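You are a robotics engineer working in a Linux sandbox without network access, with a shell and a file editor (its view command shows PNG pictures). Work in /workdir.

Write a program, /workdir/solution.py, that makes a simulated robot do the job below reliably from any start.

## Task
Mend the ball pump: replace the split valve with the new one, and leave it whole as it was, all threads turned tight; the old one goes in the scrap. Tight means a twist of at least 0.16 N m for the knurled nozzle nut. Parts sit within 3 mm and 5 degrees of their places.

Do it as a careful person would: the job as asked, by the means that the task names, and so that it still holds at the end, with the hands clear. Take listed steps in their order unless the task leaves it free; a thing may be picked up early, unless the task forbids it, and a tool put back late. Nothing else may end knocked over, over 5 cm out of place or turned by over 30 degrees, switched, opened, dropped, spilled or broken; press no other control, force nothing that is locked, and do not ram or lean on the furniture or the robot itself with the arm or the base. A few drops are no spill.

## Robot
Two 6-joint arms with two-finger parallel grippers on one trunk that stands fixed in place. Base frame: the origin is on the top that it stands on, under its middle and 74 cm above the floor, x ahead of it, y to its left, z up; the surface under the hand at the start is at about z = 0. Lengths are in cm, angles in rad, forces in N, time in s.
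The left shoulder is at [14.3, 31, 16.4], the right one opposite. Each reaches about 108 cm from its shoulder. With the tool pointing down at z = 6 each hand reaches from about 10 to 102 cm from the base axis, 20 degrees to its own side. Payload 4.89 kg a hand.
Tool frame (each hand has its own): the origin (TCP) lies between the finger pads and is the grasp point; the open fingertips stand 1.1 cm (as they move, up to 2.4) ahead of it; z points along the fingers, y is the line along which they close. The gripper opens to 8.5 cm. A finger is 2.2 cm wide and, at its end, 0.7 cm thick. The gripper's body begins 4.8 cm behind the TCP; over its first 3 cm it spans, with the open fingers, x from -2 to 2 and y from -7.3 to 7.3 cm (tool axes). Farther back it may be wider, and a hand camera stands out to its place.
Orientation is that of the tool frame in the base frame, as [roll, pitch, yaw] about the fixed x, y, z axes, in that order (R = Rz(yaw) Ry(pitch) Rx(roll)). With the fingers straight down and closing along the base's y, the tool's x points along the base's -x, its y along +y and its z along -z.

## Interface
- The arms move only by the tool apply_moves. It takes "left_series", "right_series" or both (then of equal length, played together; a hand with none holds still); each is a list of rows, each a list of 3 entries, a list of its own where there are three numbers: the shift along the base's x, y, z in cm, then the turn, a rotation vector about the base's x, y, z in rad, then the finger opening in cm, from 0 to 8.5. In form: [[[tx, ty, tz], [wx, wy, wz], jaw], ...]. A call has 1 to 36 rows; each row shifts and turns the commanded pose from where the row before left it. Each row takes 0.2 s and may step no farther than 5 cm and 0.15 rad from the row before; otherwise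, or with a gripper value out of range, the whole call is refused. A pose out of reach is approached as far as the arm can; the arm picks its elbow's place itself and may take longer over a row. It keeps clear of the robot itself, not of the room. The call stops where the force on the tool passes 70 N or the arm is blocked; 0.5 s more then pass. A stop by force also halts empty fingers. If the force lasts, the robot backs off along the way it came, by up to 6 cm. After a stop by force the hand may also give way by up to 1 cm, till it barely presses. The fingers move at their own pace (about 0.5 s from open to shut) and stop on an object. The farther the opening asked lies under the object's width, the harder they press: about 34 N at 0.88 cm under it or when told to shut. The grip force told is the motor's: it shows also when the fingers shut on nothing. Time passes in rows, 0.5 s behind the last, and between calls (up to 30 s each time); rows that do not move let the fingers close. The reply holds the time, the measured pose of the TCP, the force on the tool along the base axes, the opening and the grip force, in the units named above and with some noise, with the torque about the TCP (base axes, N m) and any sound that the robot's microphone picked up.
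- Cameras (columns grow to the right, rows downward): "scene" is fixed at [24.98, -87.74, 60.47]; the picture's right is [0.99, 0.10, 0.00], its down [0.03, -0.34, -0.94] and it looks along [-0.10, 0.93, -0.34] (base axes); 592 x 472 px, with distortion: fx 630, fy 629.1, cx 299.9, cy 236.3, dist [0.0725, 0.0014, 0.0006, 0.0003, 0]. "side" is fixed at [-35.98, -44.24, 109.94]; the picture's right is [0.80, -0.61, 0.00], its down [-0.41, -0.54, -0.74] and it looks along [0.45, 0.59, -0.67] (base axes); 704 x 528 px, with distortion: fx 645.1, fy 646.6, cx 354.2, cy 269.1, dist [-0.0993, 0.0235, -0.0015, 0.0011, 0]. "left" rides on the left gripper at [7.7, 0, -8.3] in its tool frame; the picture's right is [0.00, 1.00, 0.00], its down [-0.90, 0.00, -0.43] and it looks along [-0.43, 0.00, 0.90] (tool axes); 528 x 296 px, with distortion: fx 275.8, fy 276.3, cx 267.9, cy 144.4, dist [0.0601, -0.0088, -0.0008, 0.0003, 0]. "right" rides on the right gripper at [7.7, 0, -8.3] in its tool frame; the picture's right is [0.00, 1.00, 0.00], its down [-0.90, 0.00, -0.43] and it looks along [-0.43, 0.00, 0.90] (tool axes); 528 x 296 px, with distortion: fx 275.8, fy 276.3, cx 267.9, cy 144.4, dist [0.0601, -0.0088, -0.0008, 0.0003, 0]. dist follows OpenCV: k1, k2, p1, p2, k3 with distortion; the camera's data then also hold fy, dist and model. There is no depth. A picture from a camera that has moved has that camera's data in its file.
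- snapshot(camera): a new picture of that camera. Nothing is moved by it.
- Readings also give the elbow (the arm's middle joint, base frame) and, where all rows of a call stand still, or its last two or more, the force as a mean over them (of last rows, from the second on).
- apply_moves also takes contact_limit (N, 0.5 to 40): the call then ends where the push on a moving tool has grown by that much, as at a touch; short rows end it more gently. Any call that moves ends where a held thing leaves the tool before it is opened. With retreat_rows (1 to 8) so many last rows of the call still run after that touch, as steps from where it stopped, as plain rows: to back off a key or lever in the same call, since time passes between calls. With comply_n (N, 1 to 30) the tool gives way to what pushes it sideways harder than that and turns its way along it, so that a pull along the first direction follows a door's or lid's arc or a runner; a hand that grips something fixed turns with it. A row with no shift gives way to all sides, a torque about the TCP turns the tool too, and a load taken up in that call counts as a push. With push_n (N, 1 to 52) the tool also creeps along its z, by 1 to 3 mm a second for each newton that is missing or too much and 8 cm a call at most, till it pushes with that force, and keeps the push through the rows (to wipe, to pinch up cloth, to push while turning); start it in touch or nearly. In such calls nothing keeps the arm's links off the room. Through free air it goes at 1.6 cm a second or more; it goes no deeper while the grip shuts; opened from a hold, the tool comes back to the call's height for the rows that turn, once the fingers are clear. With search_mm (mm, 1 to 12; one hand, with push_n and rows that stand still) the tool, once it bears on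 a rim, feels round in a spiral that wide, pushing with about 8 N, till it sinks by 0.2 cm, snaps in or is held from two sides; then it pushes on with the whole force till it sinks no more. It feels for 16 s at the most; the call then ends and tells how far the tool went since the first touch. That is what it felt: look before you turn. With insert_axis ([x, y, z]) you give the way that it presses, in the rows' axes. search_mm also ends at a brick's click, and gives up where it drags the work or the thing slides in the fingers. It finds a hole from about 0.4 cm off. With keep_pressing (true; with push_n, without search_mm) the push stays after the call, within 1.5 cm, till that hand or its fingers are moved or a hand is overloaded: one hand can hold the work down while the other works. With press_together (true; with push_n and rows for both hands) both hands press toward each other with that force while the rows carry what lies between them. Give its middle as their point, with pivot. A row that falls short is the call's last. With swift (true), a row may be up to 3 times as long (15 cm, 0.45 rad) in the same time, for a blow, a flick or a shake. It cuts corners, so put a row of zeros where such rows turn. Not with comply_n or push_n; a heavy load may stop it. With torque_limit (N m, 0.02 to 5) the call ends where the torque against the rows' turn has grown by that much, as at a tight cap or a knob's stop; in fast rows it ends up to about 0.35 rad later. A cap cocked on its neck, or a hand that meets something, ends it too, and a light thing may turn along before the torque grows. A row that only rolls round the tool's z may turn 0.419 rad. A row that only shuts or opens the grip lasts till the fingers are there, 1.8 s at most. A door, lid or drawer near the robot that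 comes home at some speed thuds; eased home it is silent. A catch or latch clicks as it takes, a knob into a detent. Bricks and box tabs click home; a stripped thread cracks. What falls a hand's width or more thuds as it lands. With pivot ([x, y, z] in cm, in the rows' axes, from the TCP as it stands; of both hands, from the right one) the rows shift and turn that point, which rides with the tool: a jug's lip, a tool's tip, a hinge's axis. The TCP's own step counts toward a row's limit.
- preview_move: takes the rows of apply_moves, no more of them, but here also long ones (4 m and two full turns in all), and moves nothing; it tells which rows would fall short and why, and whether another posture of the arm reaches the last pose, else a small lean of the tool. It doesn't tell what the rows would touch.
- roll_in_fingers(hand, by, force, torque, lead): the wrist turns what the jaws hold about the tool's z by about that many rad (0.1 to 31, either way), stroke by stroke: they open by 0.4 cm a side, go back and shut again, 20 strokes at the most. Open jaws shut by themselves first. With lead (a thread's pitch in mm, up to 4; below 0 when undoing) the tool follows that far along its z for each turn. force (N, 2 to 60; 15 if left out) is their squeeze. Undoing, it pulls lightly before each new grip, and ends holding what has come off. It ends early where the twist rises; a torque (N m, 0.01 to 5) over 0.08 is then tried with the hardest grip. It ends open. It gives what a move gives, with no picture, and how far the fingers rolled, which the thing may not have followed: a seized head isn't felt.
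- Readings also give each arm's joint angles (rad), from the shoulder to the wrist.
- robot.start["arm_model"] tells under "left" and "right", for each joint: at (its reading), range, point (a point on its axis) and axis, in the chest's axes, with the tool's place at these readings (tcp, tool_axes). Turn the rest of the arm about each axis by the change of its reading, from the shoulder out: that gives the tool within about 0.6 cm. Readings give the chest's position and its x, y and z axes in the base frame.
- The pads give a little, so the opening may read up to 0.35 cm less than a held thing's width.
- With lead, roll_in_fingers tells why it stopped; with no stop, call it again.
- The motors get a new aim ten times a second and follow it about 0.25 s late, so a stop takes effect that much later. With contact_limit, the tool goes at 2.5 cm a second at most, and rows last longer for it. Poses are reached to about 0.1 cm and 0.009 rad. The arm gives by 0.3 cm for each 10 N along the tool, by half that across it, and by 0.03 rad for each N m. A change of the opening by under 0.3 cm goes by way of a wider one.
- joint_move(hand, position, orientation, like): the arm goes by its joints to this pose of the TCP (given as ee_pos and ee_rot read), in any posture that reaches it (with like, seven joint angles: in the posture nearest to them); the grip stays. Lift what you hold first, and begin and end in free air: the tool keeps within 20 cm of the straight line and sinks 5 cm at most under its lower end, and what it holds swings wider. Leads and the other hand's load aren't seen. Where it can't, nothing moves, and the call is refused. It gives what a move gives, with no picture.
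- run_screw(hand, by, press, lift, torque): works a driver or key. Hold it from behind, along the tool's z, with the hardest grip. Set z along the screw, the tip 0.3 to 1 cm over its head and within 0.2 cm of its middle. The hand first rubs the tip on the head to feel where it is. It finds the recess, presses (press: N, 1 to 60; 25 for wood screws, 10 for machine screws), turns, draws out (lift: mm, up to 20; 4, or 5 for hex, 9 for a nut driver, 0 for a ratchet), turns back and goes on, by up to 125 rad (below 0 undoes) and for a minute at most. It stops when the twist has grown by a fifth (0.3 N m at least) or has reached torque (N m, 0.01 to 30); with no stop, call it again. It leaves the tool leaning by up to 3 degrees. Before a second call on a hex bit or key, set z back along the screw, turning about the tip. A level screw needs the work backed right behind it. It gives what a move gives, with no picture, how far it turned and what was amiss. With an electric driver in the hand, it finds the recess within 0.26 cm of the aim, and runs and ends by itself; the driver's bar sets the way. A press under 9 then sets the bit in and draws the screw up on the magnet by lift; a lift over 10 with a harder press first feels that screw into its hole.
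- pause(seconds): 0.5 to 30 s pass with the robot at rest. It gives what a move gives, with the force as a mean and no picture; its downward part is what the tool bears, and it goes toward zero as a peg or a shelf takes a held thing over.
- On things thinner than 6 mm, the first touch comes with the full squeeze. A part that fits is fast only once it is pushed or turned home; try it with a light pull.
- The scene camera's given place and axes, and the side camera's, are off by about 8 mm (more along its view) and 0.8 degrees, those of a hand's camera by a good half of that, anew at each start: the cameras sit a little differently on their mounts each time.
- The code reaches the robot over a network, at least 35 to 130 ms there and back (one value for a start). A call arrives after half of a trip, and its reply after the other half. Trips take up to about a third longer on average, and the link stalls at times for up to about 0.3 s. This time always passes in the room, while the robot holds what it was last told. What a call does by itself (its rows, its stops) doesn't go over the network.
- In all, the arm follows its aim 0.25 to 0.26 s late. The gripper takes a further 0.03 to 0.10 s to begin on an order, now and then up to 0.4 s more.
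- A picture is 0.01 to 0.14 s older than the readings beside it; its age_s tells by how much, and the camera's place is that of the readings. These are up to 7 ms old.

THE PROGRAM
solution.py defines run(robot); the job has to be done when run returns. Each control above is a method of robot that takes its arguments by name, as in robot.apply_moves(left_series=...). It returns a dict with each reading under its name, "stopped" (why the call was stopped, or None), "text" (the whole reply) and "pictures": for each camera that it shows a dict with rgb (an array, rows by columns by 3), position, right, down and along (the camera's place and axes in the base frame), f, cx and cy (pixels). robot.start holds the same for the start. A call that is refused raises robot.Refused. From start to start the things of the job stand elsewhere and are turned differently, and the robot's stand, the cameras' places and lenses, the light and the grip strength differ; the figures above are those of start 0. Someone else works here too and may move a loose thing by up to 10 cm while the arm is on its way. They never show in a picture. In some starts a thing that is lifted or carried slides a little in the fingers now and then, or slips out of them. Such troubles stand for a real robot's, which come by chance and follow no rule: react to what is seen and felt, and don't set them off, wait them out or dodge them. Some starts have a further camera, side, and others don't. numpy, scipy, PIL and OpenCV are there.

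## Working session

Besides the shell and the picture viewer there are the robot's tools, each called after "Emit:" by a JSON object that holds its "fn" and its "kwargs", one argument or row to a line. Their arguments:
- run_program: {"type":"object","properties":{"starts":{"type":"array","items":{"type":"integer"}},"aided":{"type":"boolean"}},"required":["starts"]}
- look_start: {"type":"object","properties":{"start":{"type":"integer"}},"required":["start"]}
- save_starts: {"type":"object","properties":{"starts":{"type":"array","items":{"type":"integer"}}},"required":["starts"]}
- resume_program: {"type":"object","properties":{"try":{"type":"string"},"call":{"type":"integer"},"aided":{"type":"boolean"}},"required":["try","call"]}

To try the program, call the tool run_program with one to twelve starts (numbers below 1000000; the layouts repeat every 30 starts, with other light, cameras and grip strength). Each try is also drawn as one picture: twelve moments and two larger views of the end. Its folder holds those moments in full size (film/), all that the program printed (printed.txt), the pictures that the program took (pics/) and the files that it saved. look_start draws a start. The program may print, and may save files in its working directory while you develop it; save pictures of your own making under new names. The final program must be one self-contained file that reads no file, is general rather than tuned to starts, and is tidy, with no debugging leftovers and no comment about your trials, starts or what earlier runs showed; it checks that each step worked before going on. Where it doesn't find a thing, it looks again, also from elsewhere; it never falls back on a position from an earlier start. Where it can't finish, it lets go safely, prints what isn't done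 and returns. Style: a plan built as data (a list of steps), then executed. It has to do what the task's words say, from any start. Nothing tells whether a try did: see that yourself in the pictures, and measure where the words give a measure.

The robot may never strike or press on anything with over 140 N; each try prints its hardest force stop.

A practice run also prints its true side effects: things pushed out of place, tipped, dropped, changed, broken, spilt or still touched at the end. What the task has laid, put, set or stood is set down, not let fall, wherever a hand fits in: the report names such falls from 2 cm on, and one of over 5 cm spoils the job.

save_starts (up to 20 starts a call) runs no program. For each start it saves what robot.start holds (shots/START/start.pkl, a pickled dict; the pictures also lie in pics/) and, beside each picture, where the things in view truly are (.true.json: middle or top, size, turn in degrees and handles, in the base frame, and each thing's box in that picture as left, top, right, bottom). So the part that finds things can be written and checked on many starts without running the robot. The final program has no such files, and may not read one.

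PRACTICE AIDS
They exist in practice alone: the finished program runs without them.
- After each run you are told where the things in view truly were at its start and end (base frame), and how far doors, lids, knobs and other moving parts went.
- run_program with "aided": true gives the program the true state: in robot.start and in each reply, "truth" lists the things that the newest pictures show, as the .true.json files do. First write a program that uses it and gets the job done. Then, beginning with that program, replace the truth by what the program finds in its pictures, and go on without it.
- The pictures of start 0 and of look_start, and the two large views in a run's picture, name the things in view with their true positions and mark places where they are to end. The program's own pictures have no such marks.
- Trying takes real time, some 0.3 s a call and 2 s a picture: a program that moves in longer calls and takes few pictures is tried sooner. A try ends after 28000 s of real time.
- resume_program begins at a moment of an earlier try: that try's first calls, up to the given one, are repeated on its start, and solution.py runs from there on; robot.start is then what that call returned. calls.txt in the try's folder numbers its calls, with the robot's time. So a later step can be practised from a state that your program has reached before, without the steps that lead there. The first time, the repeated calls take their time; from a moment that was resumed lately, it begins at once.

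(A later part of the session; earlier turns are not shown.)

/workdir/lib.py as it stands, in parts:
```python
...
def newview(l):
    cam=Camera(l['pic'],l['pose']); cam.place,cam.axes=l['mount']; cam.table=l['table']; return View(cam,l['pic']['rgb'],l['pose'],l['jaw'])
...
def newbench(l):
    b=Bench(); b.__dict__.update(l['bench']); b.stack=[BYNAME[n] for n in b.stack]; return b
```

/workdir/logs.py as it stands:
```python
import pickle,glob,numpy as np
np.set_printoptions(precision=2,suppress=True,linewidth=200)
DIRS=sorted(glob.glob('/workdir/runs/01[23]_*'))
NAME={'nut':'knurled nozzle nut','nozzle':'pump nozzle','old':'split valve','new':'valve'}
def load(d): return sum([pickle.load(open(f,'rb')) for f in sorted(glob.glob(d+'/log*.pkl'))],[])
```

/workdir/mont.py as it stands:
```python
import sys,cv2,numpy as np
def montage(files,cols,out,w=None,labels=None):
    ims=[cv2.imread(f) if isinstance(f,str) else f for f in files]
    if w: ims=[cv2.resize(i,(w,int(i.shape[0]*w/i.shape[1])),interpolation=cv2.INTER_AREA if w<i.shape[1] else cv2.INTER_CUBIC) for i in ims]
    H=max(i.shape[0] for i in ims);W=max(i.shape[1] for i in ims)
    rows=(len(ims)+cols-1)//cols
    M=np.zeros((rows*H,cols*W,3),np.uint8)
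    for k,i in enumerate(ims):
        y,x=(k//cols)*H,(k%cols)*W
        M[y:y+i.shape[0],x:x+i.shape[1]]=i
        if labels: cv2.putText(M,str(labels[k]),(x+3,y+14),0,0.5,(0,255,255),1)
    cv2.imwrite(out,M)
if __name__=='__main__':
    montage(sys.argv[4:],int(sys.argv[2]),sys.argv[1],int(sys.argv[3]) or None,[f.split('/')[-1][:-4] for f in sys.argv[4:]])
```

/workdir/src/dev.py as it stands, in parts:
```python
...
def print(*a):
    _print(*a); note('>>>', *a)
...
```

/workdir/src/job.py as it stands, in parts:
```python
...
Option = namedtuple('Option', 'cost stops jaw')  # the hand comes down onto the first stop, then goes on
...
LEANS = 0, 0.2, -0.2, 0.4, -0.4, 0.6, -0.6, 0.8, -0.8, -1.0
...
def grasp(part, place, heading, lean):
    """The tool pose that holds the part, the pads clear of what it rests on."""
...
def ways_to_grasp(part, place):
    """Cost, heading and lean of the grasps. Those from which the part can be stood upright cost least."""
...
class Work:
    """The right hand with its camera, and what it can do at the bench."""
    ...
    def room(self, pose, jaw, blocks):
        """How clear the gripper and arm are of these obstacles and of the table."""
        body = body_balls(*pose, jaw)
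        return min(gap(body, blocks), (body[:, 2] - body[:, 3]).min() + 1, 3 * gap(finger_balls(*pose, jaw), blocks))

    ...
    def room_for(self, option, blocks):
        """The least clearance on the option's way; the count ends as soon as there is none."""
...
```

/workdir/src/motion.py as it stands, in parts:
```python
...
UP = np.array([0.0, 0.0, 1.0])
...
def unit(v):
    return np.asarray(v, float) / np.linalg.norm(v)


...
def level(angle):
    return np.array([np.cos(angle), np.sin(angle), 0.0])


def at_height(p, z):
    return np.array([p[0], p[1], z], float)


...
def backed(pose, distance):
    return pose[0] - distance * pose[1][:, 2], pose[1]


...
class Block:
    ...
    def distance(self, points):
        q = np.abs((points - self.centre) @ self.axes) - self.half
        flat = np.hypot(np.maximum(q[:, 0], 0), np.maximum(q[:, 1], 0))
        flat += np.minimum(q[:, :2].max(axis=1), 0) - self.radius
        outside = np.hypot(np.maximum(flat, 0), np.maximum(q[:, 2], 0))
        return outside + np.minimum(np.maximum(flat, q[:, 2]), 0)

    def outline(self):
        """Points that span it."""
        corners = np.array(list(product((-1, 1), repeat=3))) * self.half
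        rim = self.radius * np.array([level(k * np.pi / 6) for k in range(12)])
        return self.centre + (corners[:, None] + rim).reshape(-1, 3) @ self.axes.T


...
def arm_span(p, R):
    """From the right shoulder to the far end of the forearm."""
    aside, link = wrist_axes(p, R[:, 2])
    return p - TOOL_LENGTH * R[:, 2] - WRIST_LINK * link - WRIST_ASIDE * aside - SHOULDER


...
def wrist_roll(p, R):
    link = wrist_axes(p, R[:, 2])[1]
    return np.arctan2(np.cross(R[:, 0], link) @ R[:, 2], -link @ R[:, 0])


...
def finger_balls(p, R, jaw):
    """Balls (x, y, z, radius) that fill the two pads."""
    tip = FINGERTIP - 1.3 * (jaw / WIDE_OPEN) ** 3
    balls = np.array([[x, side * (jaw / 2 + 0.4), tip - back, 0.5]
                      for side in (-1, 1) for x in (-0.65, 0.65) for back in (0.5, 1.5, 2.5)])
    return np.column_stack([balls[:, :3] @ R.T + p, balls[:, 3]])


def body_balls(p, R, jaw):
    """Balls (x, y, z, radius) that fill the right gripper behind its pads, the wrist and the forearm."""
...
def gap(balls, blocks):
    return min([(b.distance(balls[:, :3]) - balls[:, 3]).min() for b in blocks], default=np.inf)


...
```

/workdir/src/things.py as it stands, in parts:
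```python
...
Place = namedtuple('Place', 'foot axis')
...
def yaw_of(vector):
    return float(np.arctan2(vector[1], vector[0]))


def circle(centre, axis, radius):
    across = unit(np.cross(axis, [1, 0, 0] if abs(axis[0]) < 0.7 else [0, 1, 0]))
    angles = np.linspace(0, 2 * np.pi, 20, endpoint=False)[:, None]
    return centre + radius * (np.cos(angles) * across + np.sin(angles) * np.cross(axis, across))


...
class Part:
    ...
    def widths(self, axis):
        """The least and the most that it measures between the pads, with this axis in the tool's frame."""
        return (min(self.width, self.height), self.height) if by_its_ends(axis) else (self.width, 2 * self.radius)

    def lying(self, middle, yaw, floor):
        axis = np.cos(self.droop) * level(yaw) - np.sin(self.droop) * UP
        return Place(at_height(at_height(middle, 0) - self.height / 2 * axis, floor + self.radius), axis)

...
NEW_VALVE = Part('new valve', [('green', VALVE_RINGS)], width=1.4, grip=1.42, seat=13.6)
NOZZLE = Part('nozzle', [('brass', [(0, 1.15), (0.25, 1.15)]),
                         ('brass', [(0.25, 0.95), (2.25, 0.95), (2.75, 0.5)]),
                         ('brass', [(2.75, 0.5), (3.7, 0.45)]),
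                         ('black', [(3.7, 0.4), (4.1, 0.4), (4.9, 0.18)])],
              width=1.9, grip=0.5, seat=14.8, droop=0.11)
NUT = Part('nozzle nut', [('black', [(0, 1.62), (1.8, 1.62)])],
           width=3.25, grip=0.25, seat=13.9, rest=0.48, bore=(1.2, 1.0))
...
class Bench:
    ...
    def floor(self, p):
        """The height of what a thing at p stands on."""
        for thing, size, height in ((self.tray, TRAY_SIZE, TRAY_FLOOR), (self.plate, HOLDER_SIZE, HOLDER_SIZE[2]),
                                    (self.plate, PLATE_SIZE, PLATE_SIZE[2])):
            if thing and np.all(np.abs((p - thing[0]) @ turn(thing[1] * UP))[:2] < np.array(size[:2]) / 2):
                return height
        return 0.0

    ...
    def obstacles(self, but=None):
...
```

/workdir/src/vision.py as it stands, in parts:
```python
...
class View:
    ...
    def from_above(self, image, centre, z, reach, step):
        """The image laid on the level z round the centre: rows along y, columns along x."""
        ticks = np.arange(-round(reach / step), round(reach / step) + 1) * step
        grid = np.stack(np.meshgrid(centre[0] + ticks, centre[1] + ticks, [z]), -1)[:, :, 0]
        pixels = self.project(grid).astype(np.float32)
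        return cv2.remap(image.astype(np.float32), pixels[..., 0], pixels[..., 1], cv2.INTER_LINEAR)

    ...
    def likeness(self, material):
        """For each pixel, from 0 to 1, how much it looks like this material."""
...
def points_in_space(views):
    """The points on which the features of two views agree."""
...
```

View /workdir/v/a.png

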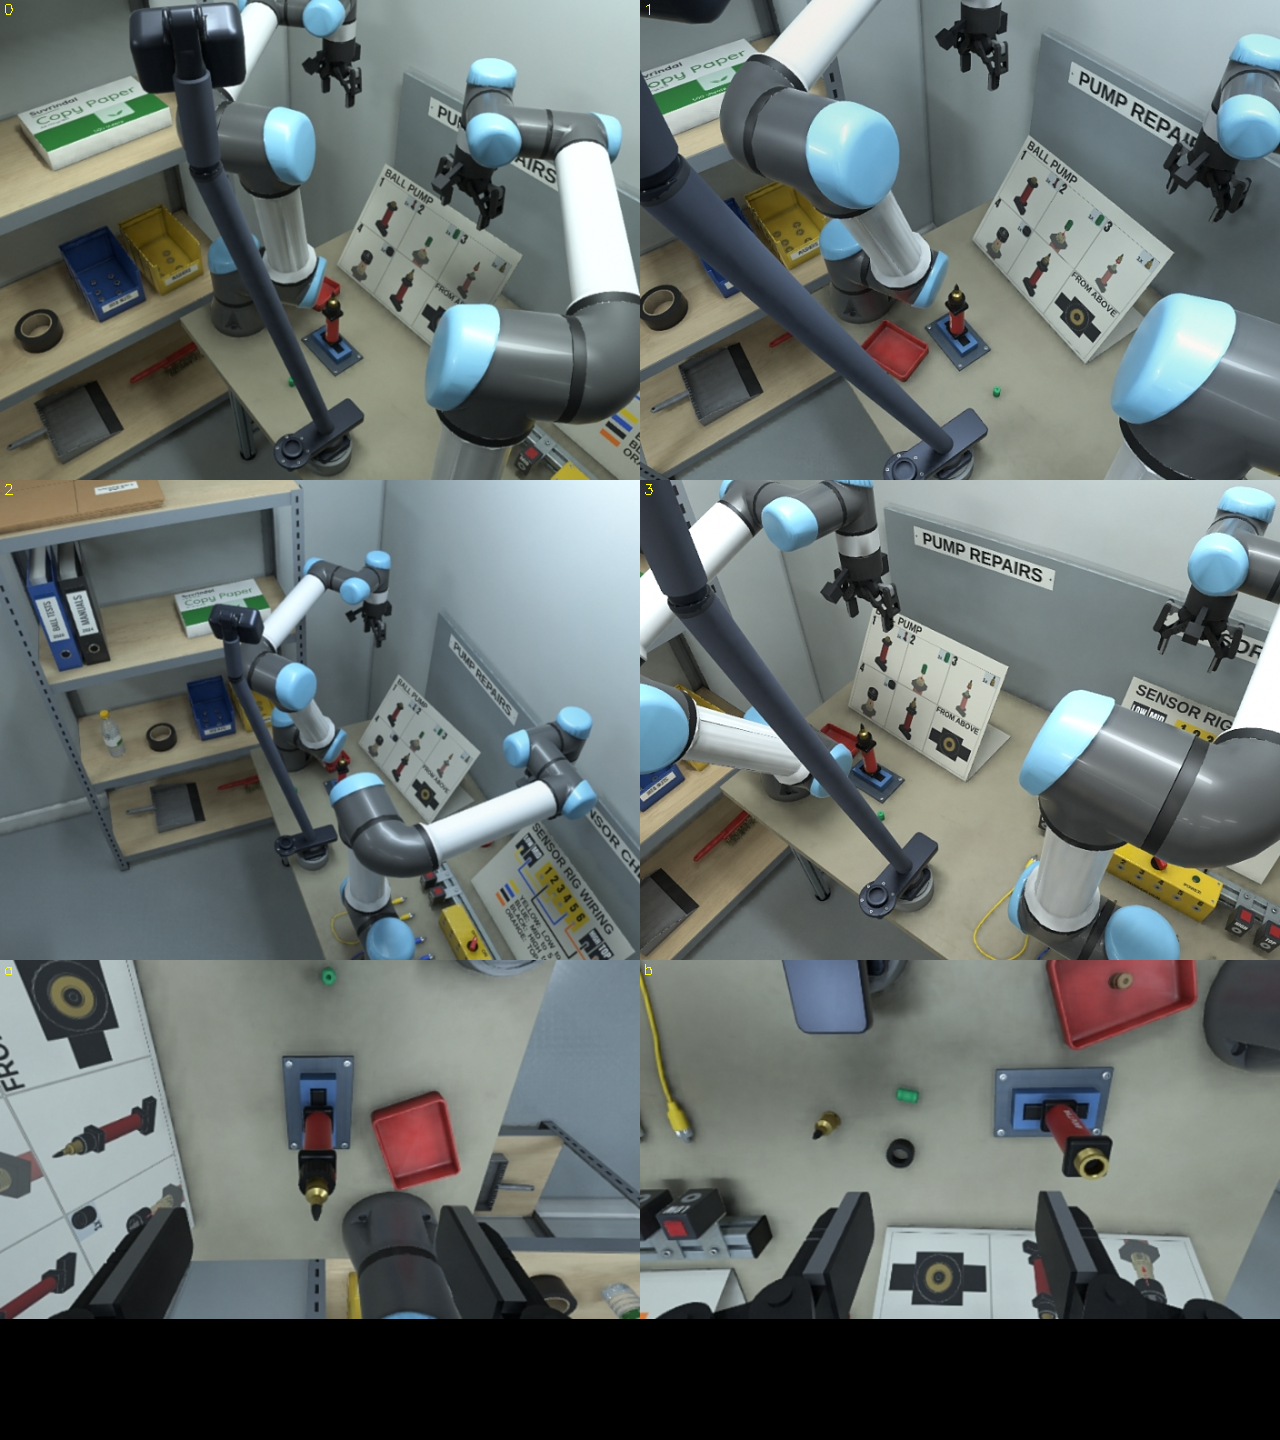

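```bash
cd /workdir && cat t9.py; cat > t19.py <<'EOF'
from lib import *
C=pickle.load(open('cases.pkl','rb')); l=C['b']; b=newbench(l)
part=NEW_VALVE; place=Place(np.array([15.83,32.78,0.7]),unit([0.15,0.99,0]))
blocks=b.obstacles(); names=['leftfoot','trunk','bar','mast','pump','neck','leaflet','plate','holder','t1','t2','t3','t4']
for cost,h,lean in ways_to_grasp(part,place):
    pose=grasp(part,place,h,lean); jaw=part.widths(place.axis@pose[1])[1]+0.8
    g=[(round(min(gap(body_balls(*q,jaw),[k]) for q in (pose,backed(pose,4),backed(pose,8))),1),n) for k,n in zip(blocks,names)]
    f=[(round(gap(finger_balls(*pose,jaw),[k]),1),n) for k,n in zip(blocks,names)]
    print('%.2f %.1f'%(h,lean),'roll %.2f'%wrist_roll(*pose),'span %.1f %.1f'%(np.linalg.norm(arm_span(*pose)),np.linalg.norm(arm_span(*backed(pose,8)))),sorted(g)[:2],min(f))
EOF
python3 t19.py
```

```text
import sys
from lib import *
L=load(sys.argv[1]); w=Work.__new__(Work); w.bench=b=newbench(L[12]); b.stack=[]; w.held=None; rng=np.random.default_rng(0)
blocks=b.obstacles(); print(b.tray,b.leaflet); part=PART[sys.argv[2]]
print('    '+''.join('%-5d'%x for x in range(-4,40,3)))
for y in range(48,-5,-3):
    row=''
    for x in range(-4,40,3):
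        cell=''
        for yaw in np.arange(4)*np.pi/4+0.2:
            p=np.array([x,y,0.]); fl=b.floor(p)
            place=part.lying(p,yaw,fl)
            pts=part.outline(place); pts=pts[pts[:,2]>fl+0.3]
            if gap(np.column_stack([pts,0*pts[:,0]]),blocks)<0: cell+=' '; continue
            best='#'
            for cost,*way in sorted(ways_to_grasp(part,place),key=lambda q:q[0]):
                pose=grasp(part,*way); jaw=part.widths(way[0].axis@pose[1])[1]+0.8
                if w.room(pose,jaw,blocks)>0.25 and w.room_for(Option(cost,[backed(pose,8),pose],jaw),blocks)>0.25: best='e' if by_its_ends(place.axis@pose[1]) else '.' if cost<0.7 else 'o'; break
            cell+=best
        row+=cell+' '
    print('%3d'%y,row)
1.42 0.0 roll -0.16 span 66.3 68.0 [(np.float64(-0.5), 'leftfoot'), (np.float64(1.2), 't1')] (np.float64(0.6), 't1')
1.42 0.2 roll -0.16 span 60.8 60.8 [(np.float64(-0.0), 'pump'), (np.float64(0.7), 'neck')] (np.float64(0.7), 't1')
1.42 -0.2 roll -0.14 span 72.0 75.3 [(np.float64(-2.6), 'leftfoot'), (np.float64(0.8), 't1')] (np.float64(0.1), 't1')
1.42 0.4 roll -0.17 span 55.9 53.9 [(np.float64(-1.2), 'pump'), (np.float64(-0.2), 'neck')] (np.float64(0.8), 't1')
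1.42 -0.4 roll -0.13 span 77.7 82.3 [(np.float64(-3.2), 'leftfoot'), (np.float64(0.7), 't1')] (np.float64(-0.4), 't1')
1.42 0.6 roll -0.16 span 51.8 47.8 [(np.float64(-1.2), 'pump'), (np.float64(-0.4), 'neck')] (np.float64(1.0), 't1')
1.42 -0.6 roll -0.11 span 83.2 88.9 [(np.float64(-3.2), 'leftfoot'), (np.float64(0.5), 't1')] (np.float64(-0.7), 't1')
1.42 0.8 roll -0.15 span 49.1 43.0 [(np.float64(-3.0), 'pump'), (np.float64(-2.1), 'neck')] (np.float64(1.2), 't1')
1.42 -0.8 roll -0.09 span 88.1 94.7 [(np.float64(-3.2), 'leftfoot'), (np.float64(0.3), 't1')] (np.float64(-0.7), 't1')
1.42 -1.0 roll -0.07 span 92.7 99.9 [(np.float64(-2.9), 'leftfoot'), (np.float64(-0.5), 't4')] (np.float64(-0.5), 't1')
2.99 0.0 roll -1.73 span 66.3 68.0 [(np.float64(-0.4), 'leftfoot'), (np.float64(0.7), 't1')] (np.float64(-0.7), 't1')
2.99 0.2 roll -1.80 span 66.4 68.2 [(np.float64(0.8), 't1'), (np.float64(0.8), 't4')] (np.float64(-0.7), 't1')
2.99 -0.2 roll -1.66 span 66.5 68.2 [(np.float64(-2.7), 'leftfoot'), (np.float64(1.1), 't1')] (np.float64(-0.7), 't1')
2.99 0.4 roll -1.88 span 66.8 68.7 [(np.float64(0.8), 't1'), (np.float64(1.0), 't4')] (np.float64(-0.7), 't1')
2.99 -0.4 roll -1.59 span 66.9 68.8 [(np.float64(-5.3), 'leftfoot'), (np.float64(1.5), 't4')] (np.float64(-0.7), 't4')
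2.99 0.6 roll -1.98 span 67.4 69.6 [(np.float64(0.1), 'leaflet'), (np.float64(0.5), 't1')] (np.float64(-0.7), 't1')
2.99 -0.6 roll -1.52 span 67.5 69.7 [(np.float64(-7.7), 'leftfoot'), (np.float64(2.0), 't4')] (np.float64(-0.5), 't1')
2.99 0.8 roll -2.11 span 68.5 71.0 [(np.float64(-4.5), 'leaflet'), (np.float64(0.0), 't1')] (np.float64(-0.7), 't1')
2.99 -0.8 roll -1.44 span 68.3 70.8 [(np.float64(-7.7), 'leftfoot'), (np.float64(2.4), 't4')] (np.float64(-0.3), 't1')
2.99 -1.0 roll -1.33 span 69.3 72.2 [(np.float64(-7.6), 'leftfoot'), (np.float64(2.3), 'mast')] (np.float64(-0.2), 't4')
4.56 0.0 roll 2.99 span 66.3 68.0 [(np.float64(-0.5), 'leftfoot'), (np.float64(1.2), 't1')] (np.float64(0.6), 't1')
4.56 0.2 roll 3.00 span 72.0 75.3 [(np.float64(-2.6), 'leftfoot'), (np.float64(0.8), 't1')] (np.float64(0.1), 't1')
4.56 -0.2 roll 2.98 span 60.8 60.8 [(np.float64(1.0), 'leftfoot'), (np.float64(1.9), 't1')] (np.float64(0.7), 't1')
4.56 0.4 roll 3.01 span 77.7 82.3 [(np.float64(-3.2), 'leftfoot'), (np.float64(0.7), 't1')] (np.float64(-0.4), 't1')
4.56 -0.4 roll 2.97 span 55.9 53.9 [(np.float64(0.3), 'pump'), (np.float64(1.3), 'neck')] (np.float64(0.8), 't1')
4.56 0.6 roll 3.03 span 83.2 88.9 [(np.float64(-3.2), 'leftfoot'), (np.float64(0.5), 't1')] (np.float64(-0.7), 't1')
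4.56 -0.6 roll 2.98 span 51.8 47.8 [(np.float64(-1.2), 'pump'), (np.float64(-0.4), 'neck')] (np.float64(1.0), 't1')
4.56 0.8 roll 3.05 span 88.3 94.9 [(np.float64(-3.1), 'leftfoot'), (np.float64(-0.9), 't2')] (np.float64(-0.5), 't1')
4.56 -0.8 roll 2.99 span 48.9 42.8 [(np.float64(-3.1), 'pump'), (np.float64(-2.1), 'neck')] (np.float64(1.4), 't1')
4.56 -1.0 roll 3.02 span 47.8 40.2 [(np.float64(-3.3), 'pump'), (np.float64(-3.1), 'bar')] (np.float64(1.5), 't1')
6.13 0.0 roll 1.41 span 66.3 68.0 [(np.float64(-2.6), 'leftfoot'), (np.float64(0.7), 't1')] (np.float64(-0.7), 't1')
6.13 0.2 roll 1.48 span 66.5 68.2 [(np.float64(-3.3), 'leftfoot'), (np.float64(1.1), 't1')] (np.float64(-0.7), 't1')
6.13 -0.2 roll 1.34 span 66.4 68.2 [(np.float64(-1.2), 'leftfoot'), (np.float64(0.8), 't1')] (np.float64(-0.7), 't1')
6.13 0.4 roll 1.55 span 66.9 68.8 [(np.float64(-5.3), 'leftfoot'), (np.float64(1.5), 't4')] (np.float64(-0.7), 't4')
6.13 -0.4 roll 1.26 span 66.8 68.7 [(np.float64(0.8), 'leftfoot'), (np.float64(0.8), 't1')] (np.float64(-0.7), 't1')
6.13 0.6 roll 1.62 span 67.5 69.7 [(np.float64(-7.7), 'leftfoot'), (np.float64(2.0), 't4')] (np.float64(-0.5), 't1')
6.13 -0.6 roll 1.16 span 67.4 69.6 [(np.float64(0.1), 'leaflet'), (np.float64(0.5), 't1')] (np.float64(-0.7), 't1')
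6.13 0.8 roll 1.70 span 68.3 70.8 [(np.float64(-7.7), 'leftfoot'), (np.float64(2.4), 't4')] (np.float64(-0.3), 't1')
6.13 -0.8 roll 1.03 span 68.5 71.0 [(np.float64(-4.5), 'leaflet'), (np.float64(0.0), 't1')] (np.float64(-0.7), 't1')
6.13 -1.0 roll 0.86 span 70.1 73.0 [(np.float64(-7.6), 'leaflet'), (np.float64(-0.5), 't1')] (np.float64(-0.7), 't1')
1.42 -0.9 roll -0.08 span 89.8 96.6 [(np.float64(-3.1), 'leftfoot'), (np.float64(0.3), 't1')] (np.float64(-0.6), 't1')
1.42 -0.8 roll -0.09 span 87.9 94.4 [(np.float64(-3.2), 'leftfoot'), (np.float64(0.3), 't1')] (np.float64(-0.7), 't1')
```

```bash
cd /workdir && cat > t20.py <<'EOF'
from lib import *
ims=[]
for s in (1,7,5,3):
    A=load(f'runs/022_start{s}'); mount=A[10]['mount']
    V=[]
    for l in A:
        l['mount']=mount; V.append(newview(l))
    c=A[10]['bench']['plate'][0]
    n=[i for i,l in enumerate(A) if 'survey' in l['tag']]
    for idx in (n,range(len(A))):
        bare=sum(V[i].from_above(V[i].likeness('table')*~V[i].hidden,c,0,60,0.5)>0.5 for i in idx)
        im=cv2.cvtColor(np.clip(bare*100,0,200).astype(np.uint8),cv2.COLOR_GRAY2BGR); im=cv2.resize(im,None,fx=1.3,fy=1.3)
        cv2.circle(im,(156,156),int(26*2.6),(0,0,255)); ims.append(im)
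    if s==1:
        P=points_in_space([V[i] for i in (2,3,29,50,56,57,58,64,65,66,67)]); P=P[(P[:,1]<-12)&(P[:,0]<42)&(P[:,2]>1.5)]
        print(P[np.argsort(-P[:,2])][:30]); print(P[np.argsort(-P[:,1])][:10])
montage(ims,4,'v/a.png',None,['']*len(ims))
EOF
python3 t20.py
```

```text
[[ 24.3  -13.76  15.15]
 [ 26.6  -19.96   7.31]
 [ 26.61 -19.98   7.29]
 [ 26.5  -27.74   7.16]
 [ 26.8  -20.04   7.07]
 [ 26.92 -21.95   6.57]
 [ 26.58 -20.52   6.47]
 [ 26.68 -20.58   6.31]
 [ 26.57 -26.14   6.29]
 [ 31.21 -25.51   6.13]
 [ 26.46 -22.06   6.11]
 [ 26.53 -22.09   6.01]
 [ 26.54 -22.11   5.99]
 [ 31.35 -25.57   5.94]
 [ 26.95 -21.7    4.87]
 [ 31.29 -20.28   4.63]
 [ 31.31 -20.3    4.61]
 [ 31.15 -20.31   4.59]
 [ 27.08 -21.72   4.58]
 [ 26.55 -27.14   4.57]
 [ 34.11 -21.75   4.54]
 [ 26.54 -26.27   4.54]
 [ 34.17 -23.18   4.47]
 [ 34.51 -22.95   4.47]
 [ 26.62 -26.29   4.42]
 [ 34.32 -22.74   4.34]
 [ 32.69 -23.06   4.31]
 [ 34.71 -22.98   4.28]
 [ 33.18 -23.02   4.26]
 [ 34.52 -25.25   4.26]]
[[ 24.3  -13.76  15.15]
 [ 36.32 -17.25   3.92]
 [ 36.32 -17.25   3.92]
 [ 32.9  -17.31   1.84]
 [ 35.2  -17.54   4.  ]
 [ 33.84 -17.58   4.11]
 [ 35.03 -17.63   3.51]
 [ 35.18 -17.79   3.7 ]
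 [ 34.95 -17.96   3.7 ]
 [ 32.41 -18.02   4.01]]
```

View /workdir/v/a.png

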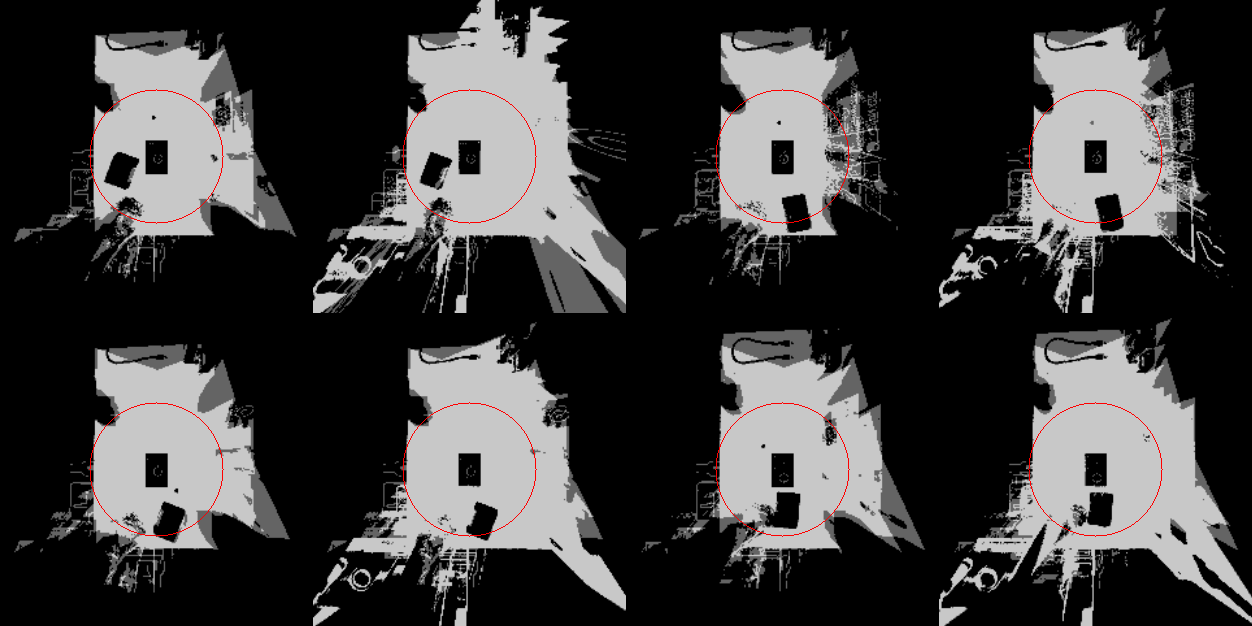

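```bash
cd /workdir && cat > t21.py <<'EOF'
import sys
from lib import *
import lib
rng=np.random.default_rng(0)
def feasible(w,part,place,ways,blocks):
    for heading,lean,off in ways:
        pose=grasp(part,place,heading,lean); jaw=part.widths(place.axis@pose[1])[1]+0.8+2.2*abs(off)
        if w.room(pose,jaw,blocks)>0.25 and w.room_for(Option(0,[backed(pose,8),pose],jaw),blocks)>0.25: return True
    return False
res=Counter(); bad=[]
for s in (1,7,5,3,6,11,9,15):
    L=load(f'runs/022_start{s}'); w=Work.__new__(Work); w.bench=b=newbench(L[12]); b.stack=[]; w.held=None; blocks=b.obstacles()
    n=0
    while n<60:
        part=[NEW_VALVE,NOZZLE,NUT][n%3]
        p=at_height(b.pump[:2]+rng.normal(0,12,2),0); 
        if p[0]<-6 or p[1]>49: continue
        fl=b.floor(p); place=part.lying(p,rng.uniform(0,6.28),fl)
        if b.leaflet and (p-b.leaflet[0])@level(b.leaflet[1])>0: continue
        pts=part.outline(place); pts=pts[pts[:,2]>fl+0.3]
        if gap(np.column_stack([pts,0*pts[:,0]]),blocks)<0: continue
        n+=1; y=yaw_of(place.axis)
        A=[(y+k*np.pi/2,l,0) for l in LEANS for k in range(4)]
        B=[(y+k*np.pi/2,l,0) for l in (0.1,-0.1,0.3,-0.3,0.5,-0.5,0.7,-0.7) for k in range(4)]
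        C=[(y+k*np.pi/2+o,l,o) for l in LEANS for k in (0,2) for o in (0.25,-0.25)]
        D=[(y+k*np.pi/2+o,l,o) for l in LEANS for k in (0,2) for o in (0.5,-0.5)]
        r=next((name for name,ways in zip('ABCD',(A,B,C,D)) if feasible(w,part,place,ways,blocks)),'-')
        res[r]+=1
        if r!='A': print(s,r,part.name,p[:2],'%.1f'%y,'floor',fl, 'near',np.argmin([k.distance(p+UP*(fl+0.7)+np.zeros((1,3)))[0] for k in blocks]),'%.1f'%min(k.distance(p+UP*(fl+0.7)+np.zeros((1,3)))[0] for k in blocks))
print(res)
EOF
python3 t21.py
```

```text
1 D new valve [18.21 13.59] -0.6 floor 0.6 near 7 0.7
1 - nozzle nut [15.04 26.5 ] -3.0 floor 0.6 near 7 0.7
1 C new valve [18.58 47.74] 3.0 floor 0.0 near 0 6.2
1 - nozzle [ 9.17 28.15] 2.0 floor 0.0 near 11 1.2
7 C nozzle [-1.07 36.25] 1.6 floor 0.0 near 0 1.5
7 - new valve [14.64 38.16] -2.3 floor 0.0 near 0 1.9
7 D nozzle [23.49 41.13] -2.4 floor 0.4 near 11 2.8
5 D nozzle nut [16.2  13.41] 2.5 floor 0.6 near 7 0.7
3 C new valve [13.39 25.09] -0.4 floor 0.6 near 7 0.7
3 - nozzle nut [14.69 33.17] -2.2 floor 0.0 near 9 0.3
3 - nozzle [12.96 34.1 ] 1.7 floor 0.0 near 12 1.6
3 - nozzle nut [13.04 30.8 ] 0.7 floor 0.6 near 7 0.7
3 - new valve [17.15 47.87] -1.2 floor 0.0 near 10 2.1
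6 - new valve [20.57 36.12] 2.0 floor 0.4 near 11 1.9
6 D nozzle nut [15.86 28.82] -2.1 floor 0.0 near 9 1.6
6 C nozzle nut [24.88 39.41] -2.8 floor 0.0 near 11 1.8
11 - new valve [20.52 16.85] 1.2 floor 0.6 near 7 0.7
11 - new valve [20.88 21.54] 2.4 floor 0.6 near 7 0.7
11 - nozzle nut [22.83 22.75] 0.5 floor 0.0 near 7 1.6
11 B new valve [23.06 27.03] -0.7 floor 0.0 near 7 1.9
11 - new valve [25.49  9.43] 1.0 floor 0.0 near 6 1.2
11 - nozzle [ 8.97 22.62] -1.5 floor 0.0 near 10 1.1
11 - nozzle nut [-1.96 11.67] 2.2 floor 0.0 near 11 1.7
11 - nozzle nut [26.65 24.22] 1.8 floor 0.0 near 6 2.1
11 - new valve [20.65 21.56] 1.6 floor 0.6 near 7 0.7
11 C nozzle nut [12.48 33.94] 2.1 floor 0.0 near 0 2.7
11 - new valve [ 7.52 14.28] 0.9 floor 0.0 near 11 1.3
11 C new valve [ 5.69 26.08] -1.0 floor 0.0 near 12 1.5
9 - new valve [15.25 35.93] -1.6 floor 0.0 near 12 1.8
15 D nozzle [24.57 32.  ] -0.9 floor 0.0 near 11 2.6
15 - nozzle [14.11 31.04] 0.6 floor 0.4 near 12 0.7
15 - nozzle nut [16.94 41.46] 1.1 floor 0.0 near 10 0.5
Counter({'A': 448, '-': 20, 'C': 6, 'D': 5, 'B': 1})
```

```bash
cd /workdir && for d in runs/013_start17 runs/014_start17; do echo $d; head -c 600 $d/printed.txt; grep -c -i "slip\|left the tool" $d/out.txt; done; grep -l -i "left the tool\|slipped" runs/*/out.txt runs/*/printed.txt | tr '\n' ' '; echo; sed -n 140,175p runs/022_start17/calls.txt | cut -c1-200
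```

```text
runs/013_start17
LOST nozzle 
TROUBLE lost
0
runs/014_start17
Setback: the top of the pump does not look as it should.
Setback: the top of the pump does not look as it should.
The pump is mended and the split valve is in the scrap.
0
runs/013_start15/out.txt runs/016_start24/out.txt runs/017_start0/out.txt runs/017_start18/out.txt runs/017_start20/out.txt runs/017_start21/out.txt runs/017_start22/out.txt runs/017_start25/out.txt runs/017_start3/out.txt runs/019_start4/out.txt runs/020_start1/out.txt runs/020_start10/out.txt runs/020_start12/out.txt runs/020_start13/out.txt runs/020_start14/out.txt runs/020_start16/out.txt runs/020_start2/out.txt runs/020_start5/out.txt runs/020_start6/out.txt runs/020_start7/out.txt runs/020_start8/out.txt runs/020_start9/out.txt runs/022_start1/out.txt runs/022_start11/out.txt runs/022_start14/out.txt runs/022_start17/out.txt runs/022_start3/out.txt runs/022_start4/out.txt runs/022_start5/out.txt runs/022_start6/out.txt runs/022_start7/out.txt runs/022_start8/out.txt runs/022_start9/out.txt runs/011_start3/printed.txt runs/011_start4/printed.txt runs/013_start15/printed.txt runs/016_start24/printed.txt runs/017_start0/printed.txt runs/017_start18/printed.txt runs/017_start20/printed.txt runs/017_start21/printed.txt runs/017_start22/printed.txt runs/017_start25/printed.txt runs/017_start3/printed.txt runs/019_start4/printed.txt runs/020_start1/printed.txt runs/020_start10/printed.txt runs/020_start12/printed.txt runs/020_start13/printed.txt runs/020_start14/printed.txt runs/020_start16/printed.txt runs/020_start2/printed.txt runs/020_start5/printed.txt runs/020_start6/printed.txt runs/020_start7/printed.txt runs/020_start8/printed.txt runs/020_start9/printed.txt runs/022_start1/printed.txt runs/022_start11/printed.txt runs/022_start14/printed.txt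 runs/022_start17/printed.txt runs/022_start3/printed.txt runs/022_start4/printed.txt runs/022_start5/printed.txt runs/022_start6/printed.txt runs/022_start7/printed.txt runs/022_start8/printed.txt runs/022_start9/printed.txt 
140 360.4 s apply_moves
141 360.4 s snapshot
142 361.5 s preview_move
143 365.5 s apply_moves
144 365.5 s snapshot
145 366.9 s apply_moves
146 367.0 s snapshot
147 368.0 s apply_moves
148 369.8 s apply_moves
149 371.3 s apply_moves
150 372.3 s apply_moves
151 373.9 s apply_moves
152 374.1 s preview_move
153 377.2 s apply_moves
154 377.3 s snapshot
155 379.0 s apply_moves
156 381.2 s apply_moves
157 384.1 s apply_moves
158 385.5 s apply_moves
159 387.4 s apply_moves
160 387.6 s preview_move
161 390.2 s apply_moves
162 390.2 s snapshot
163 391.7 s preview_move
164 395.3 s apply_moves
165 395.4 s snapshot
166 396.8 s preview_move
167 400.0 s apply_moves
168 400.1 s snapshot
169 401.8 s preview_move
170 405.3 s apply_moves
171 405.3 s snapshot
172 406.8 s apply_moves
173 406.9 s snapshot
174 407.9 s apply_moves
175 409.5 s apply_moves
```

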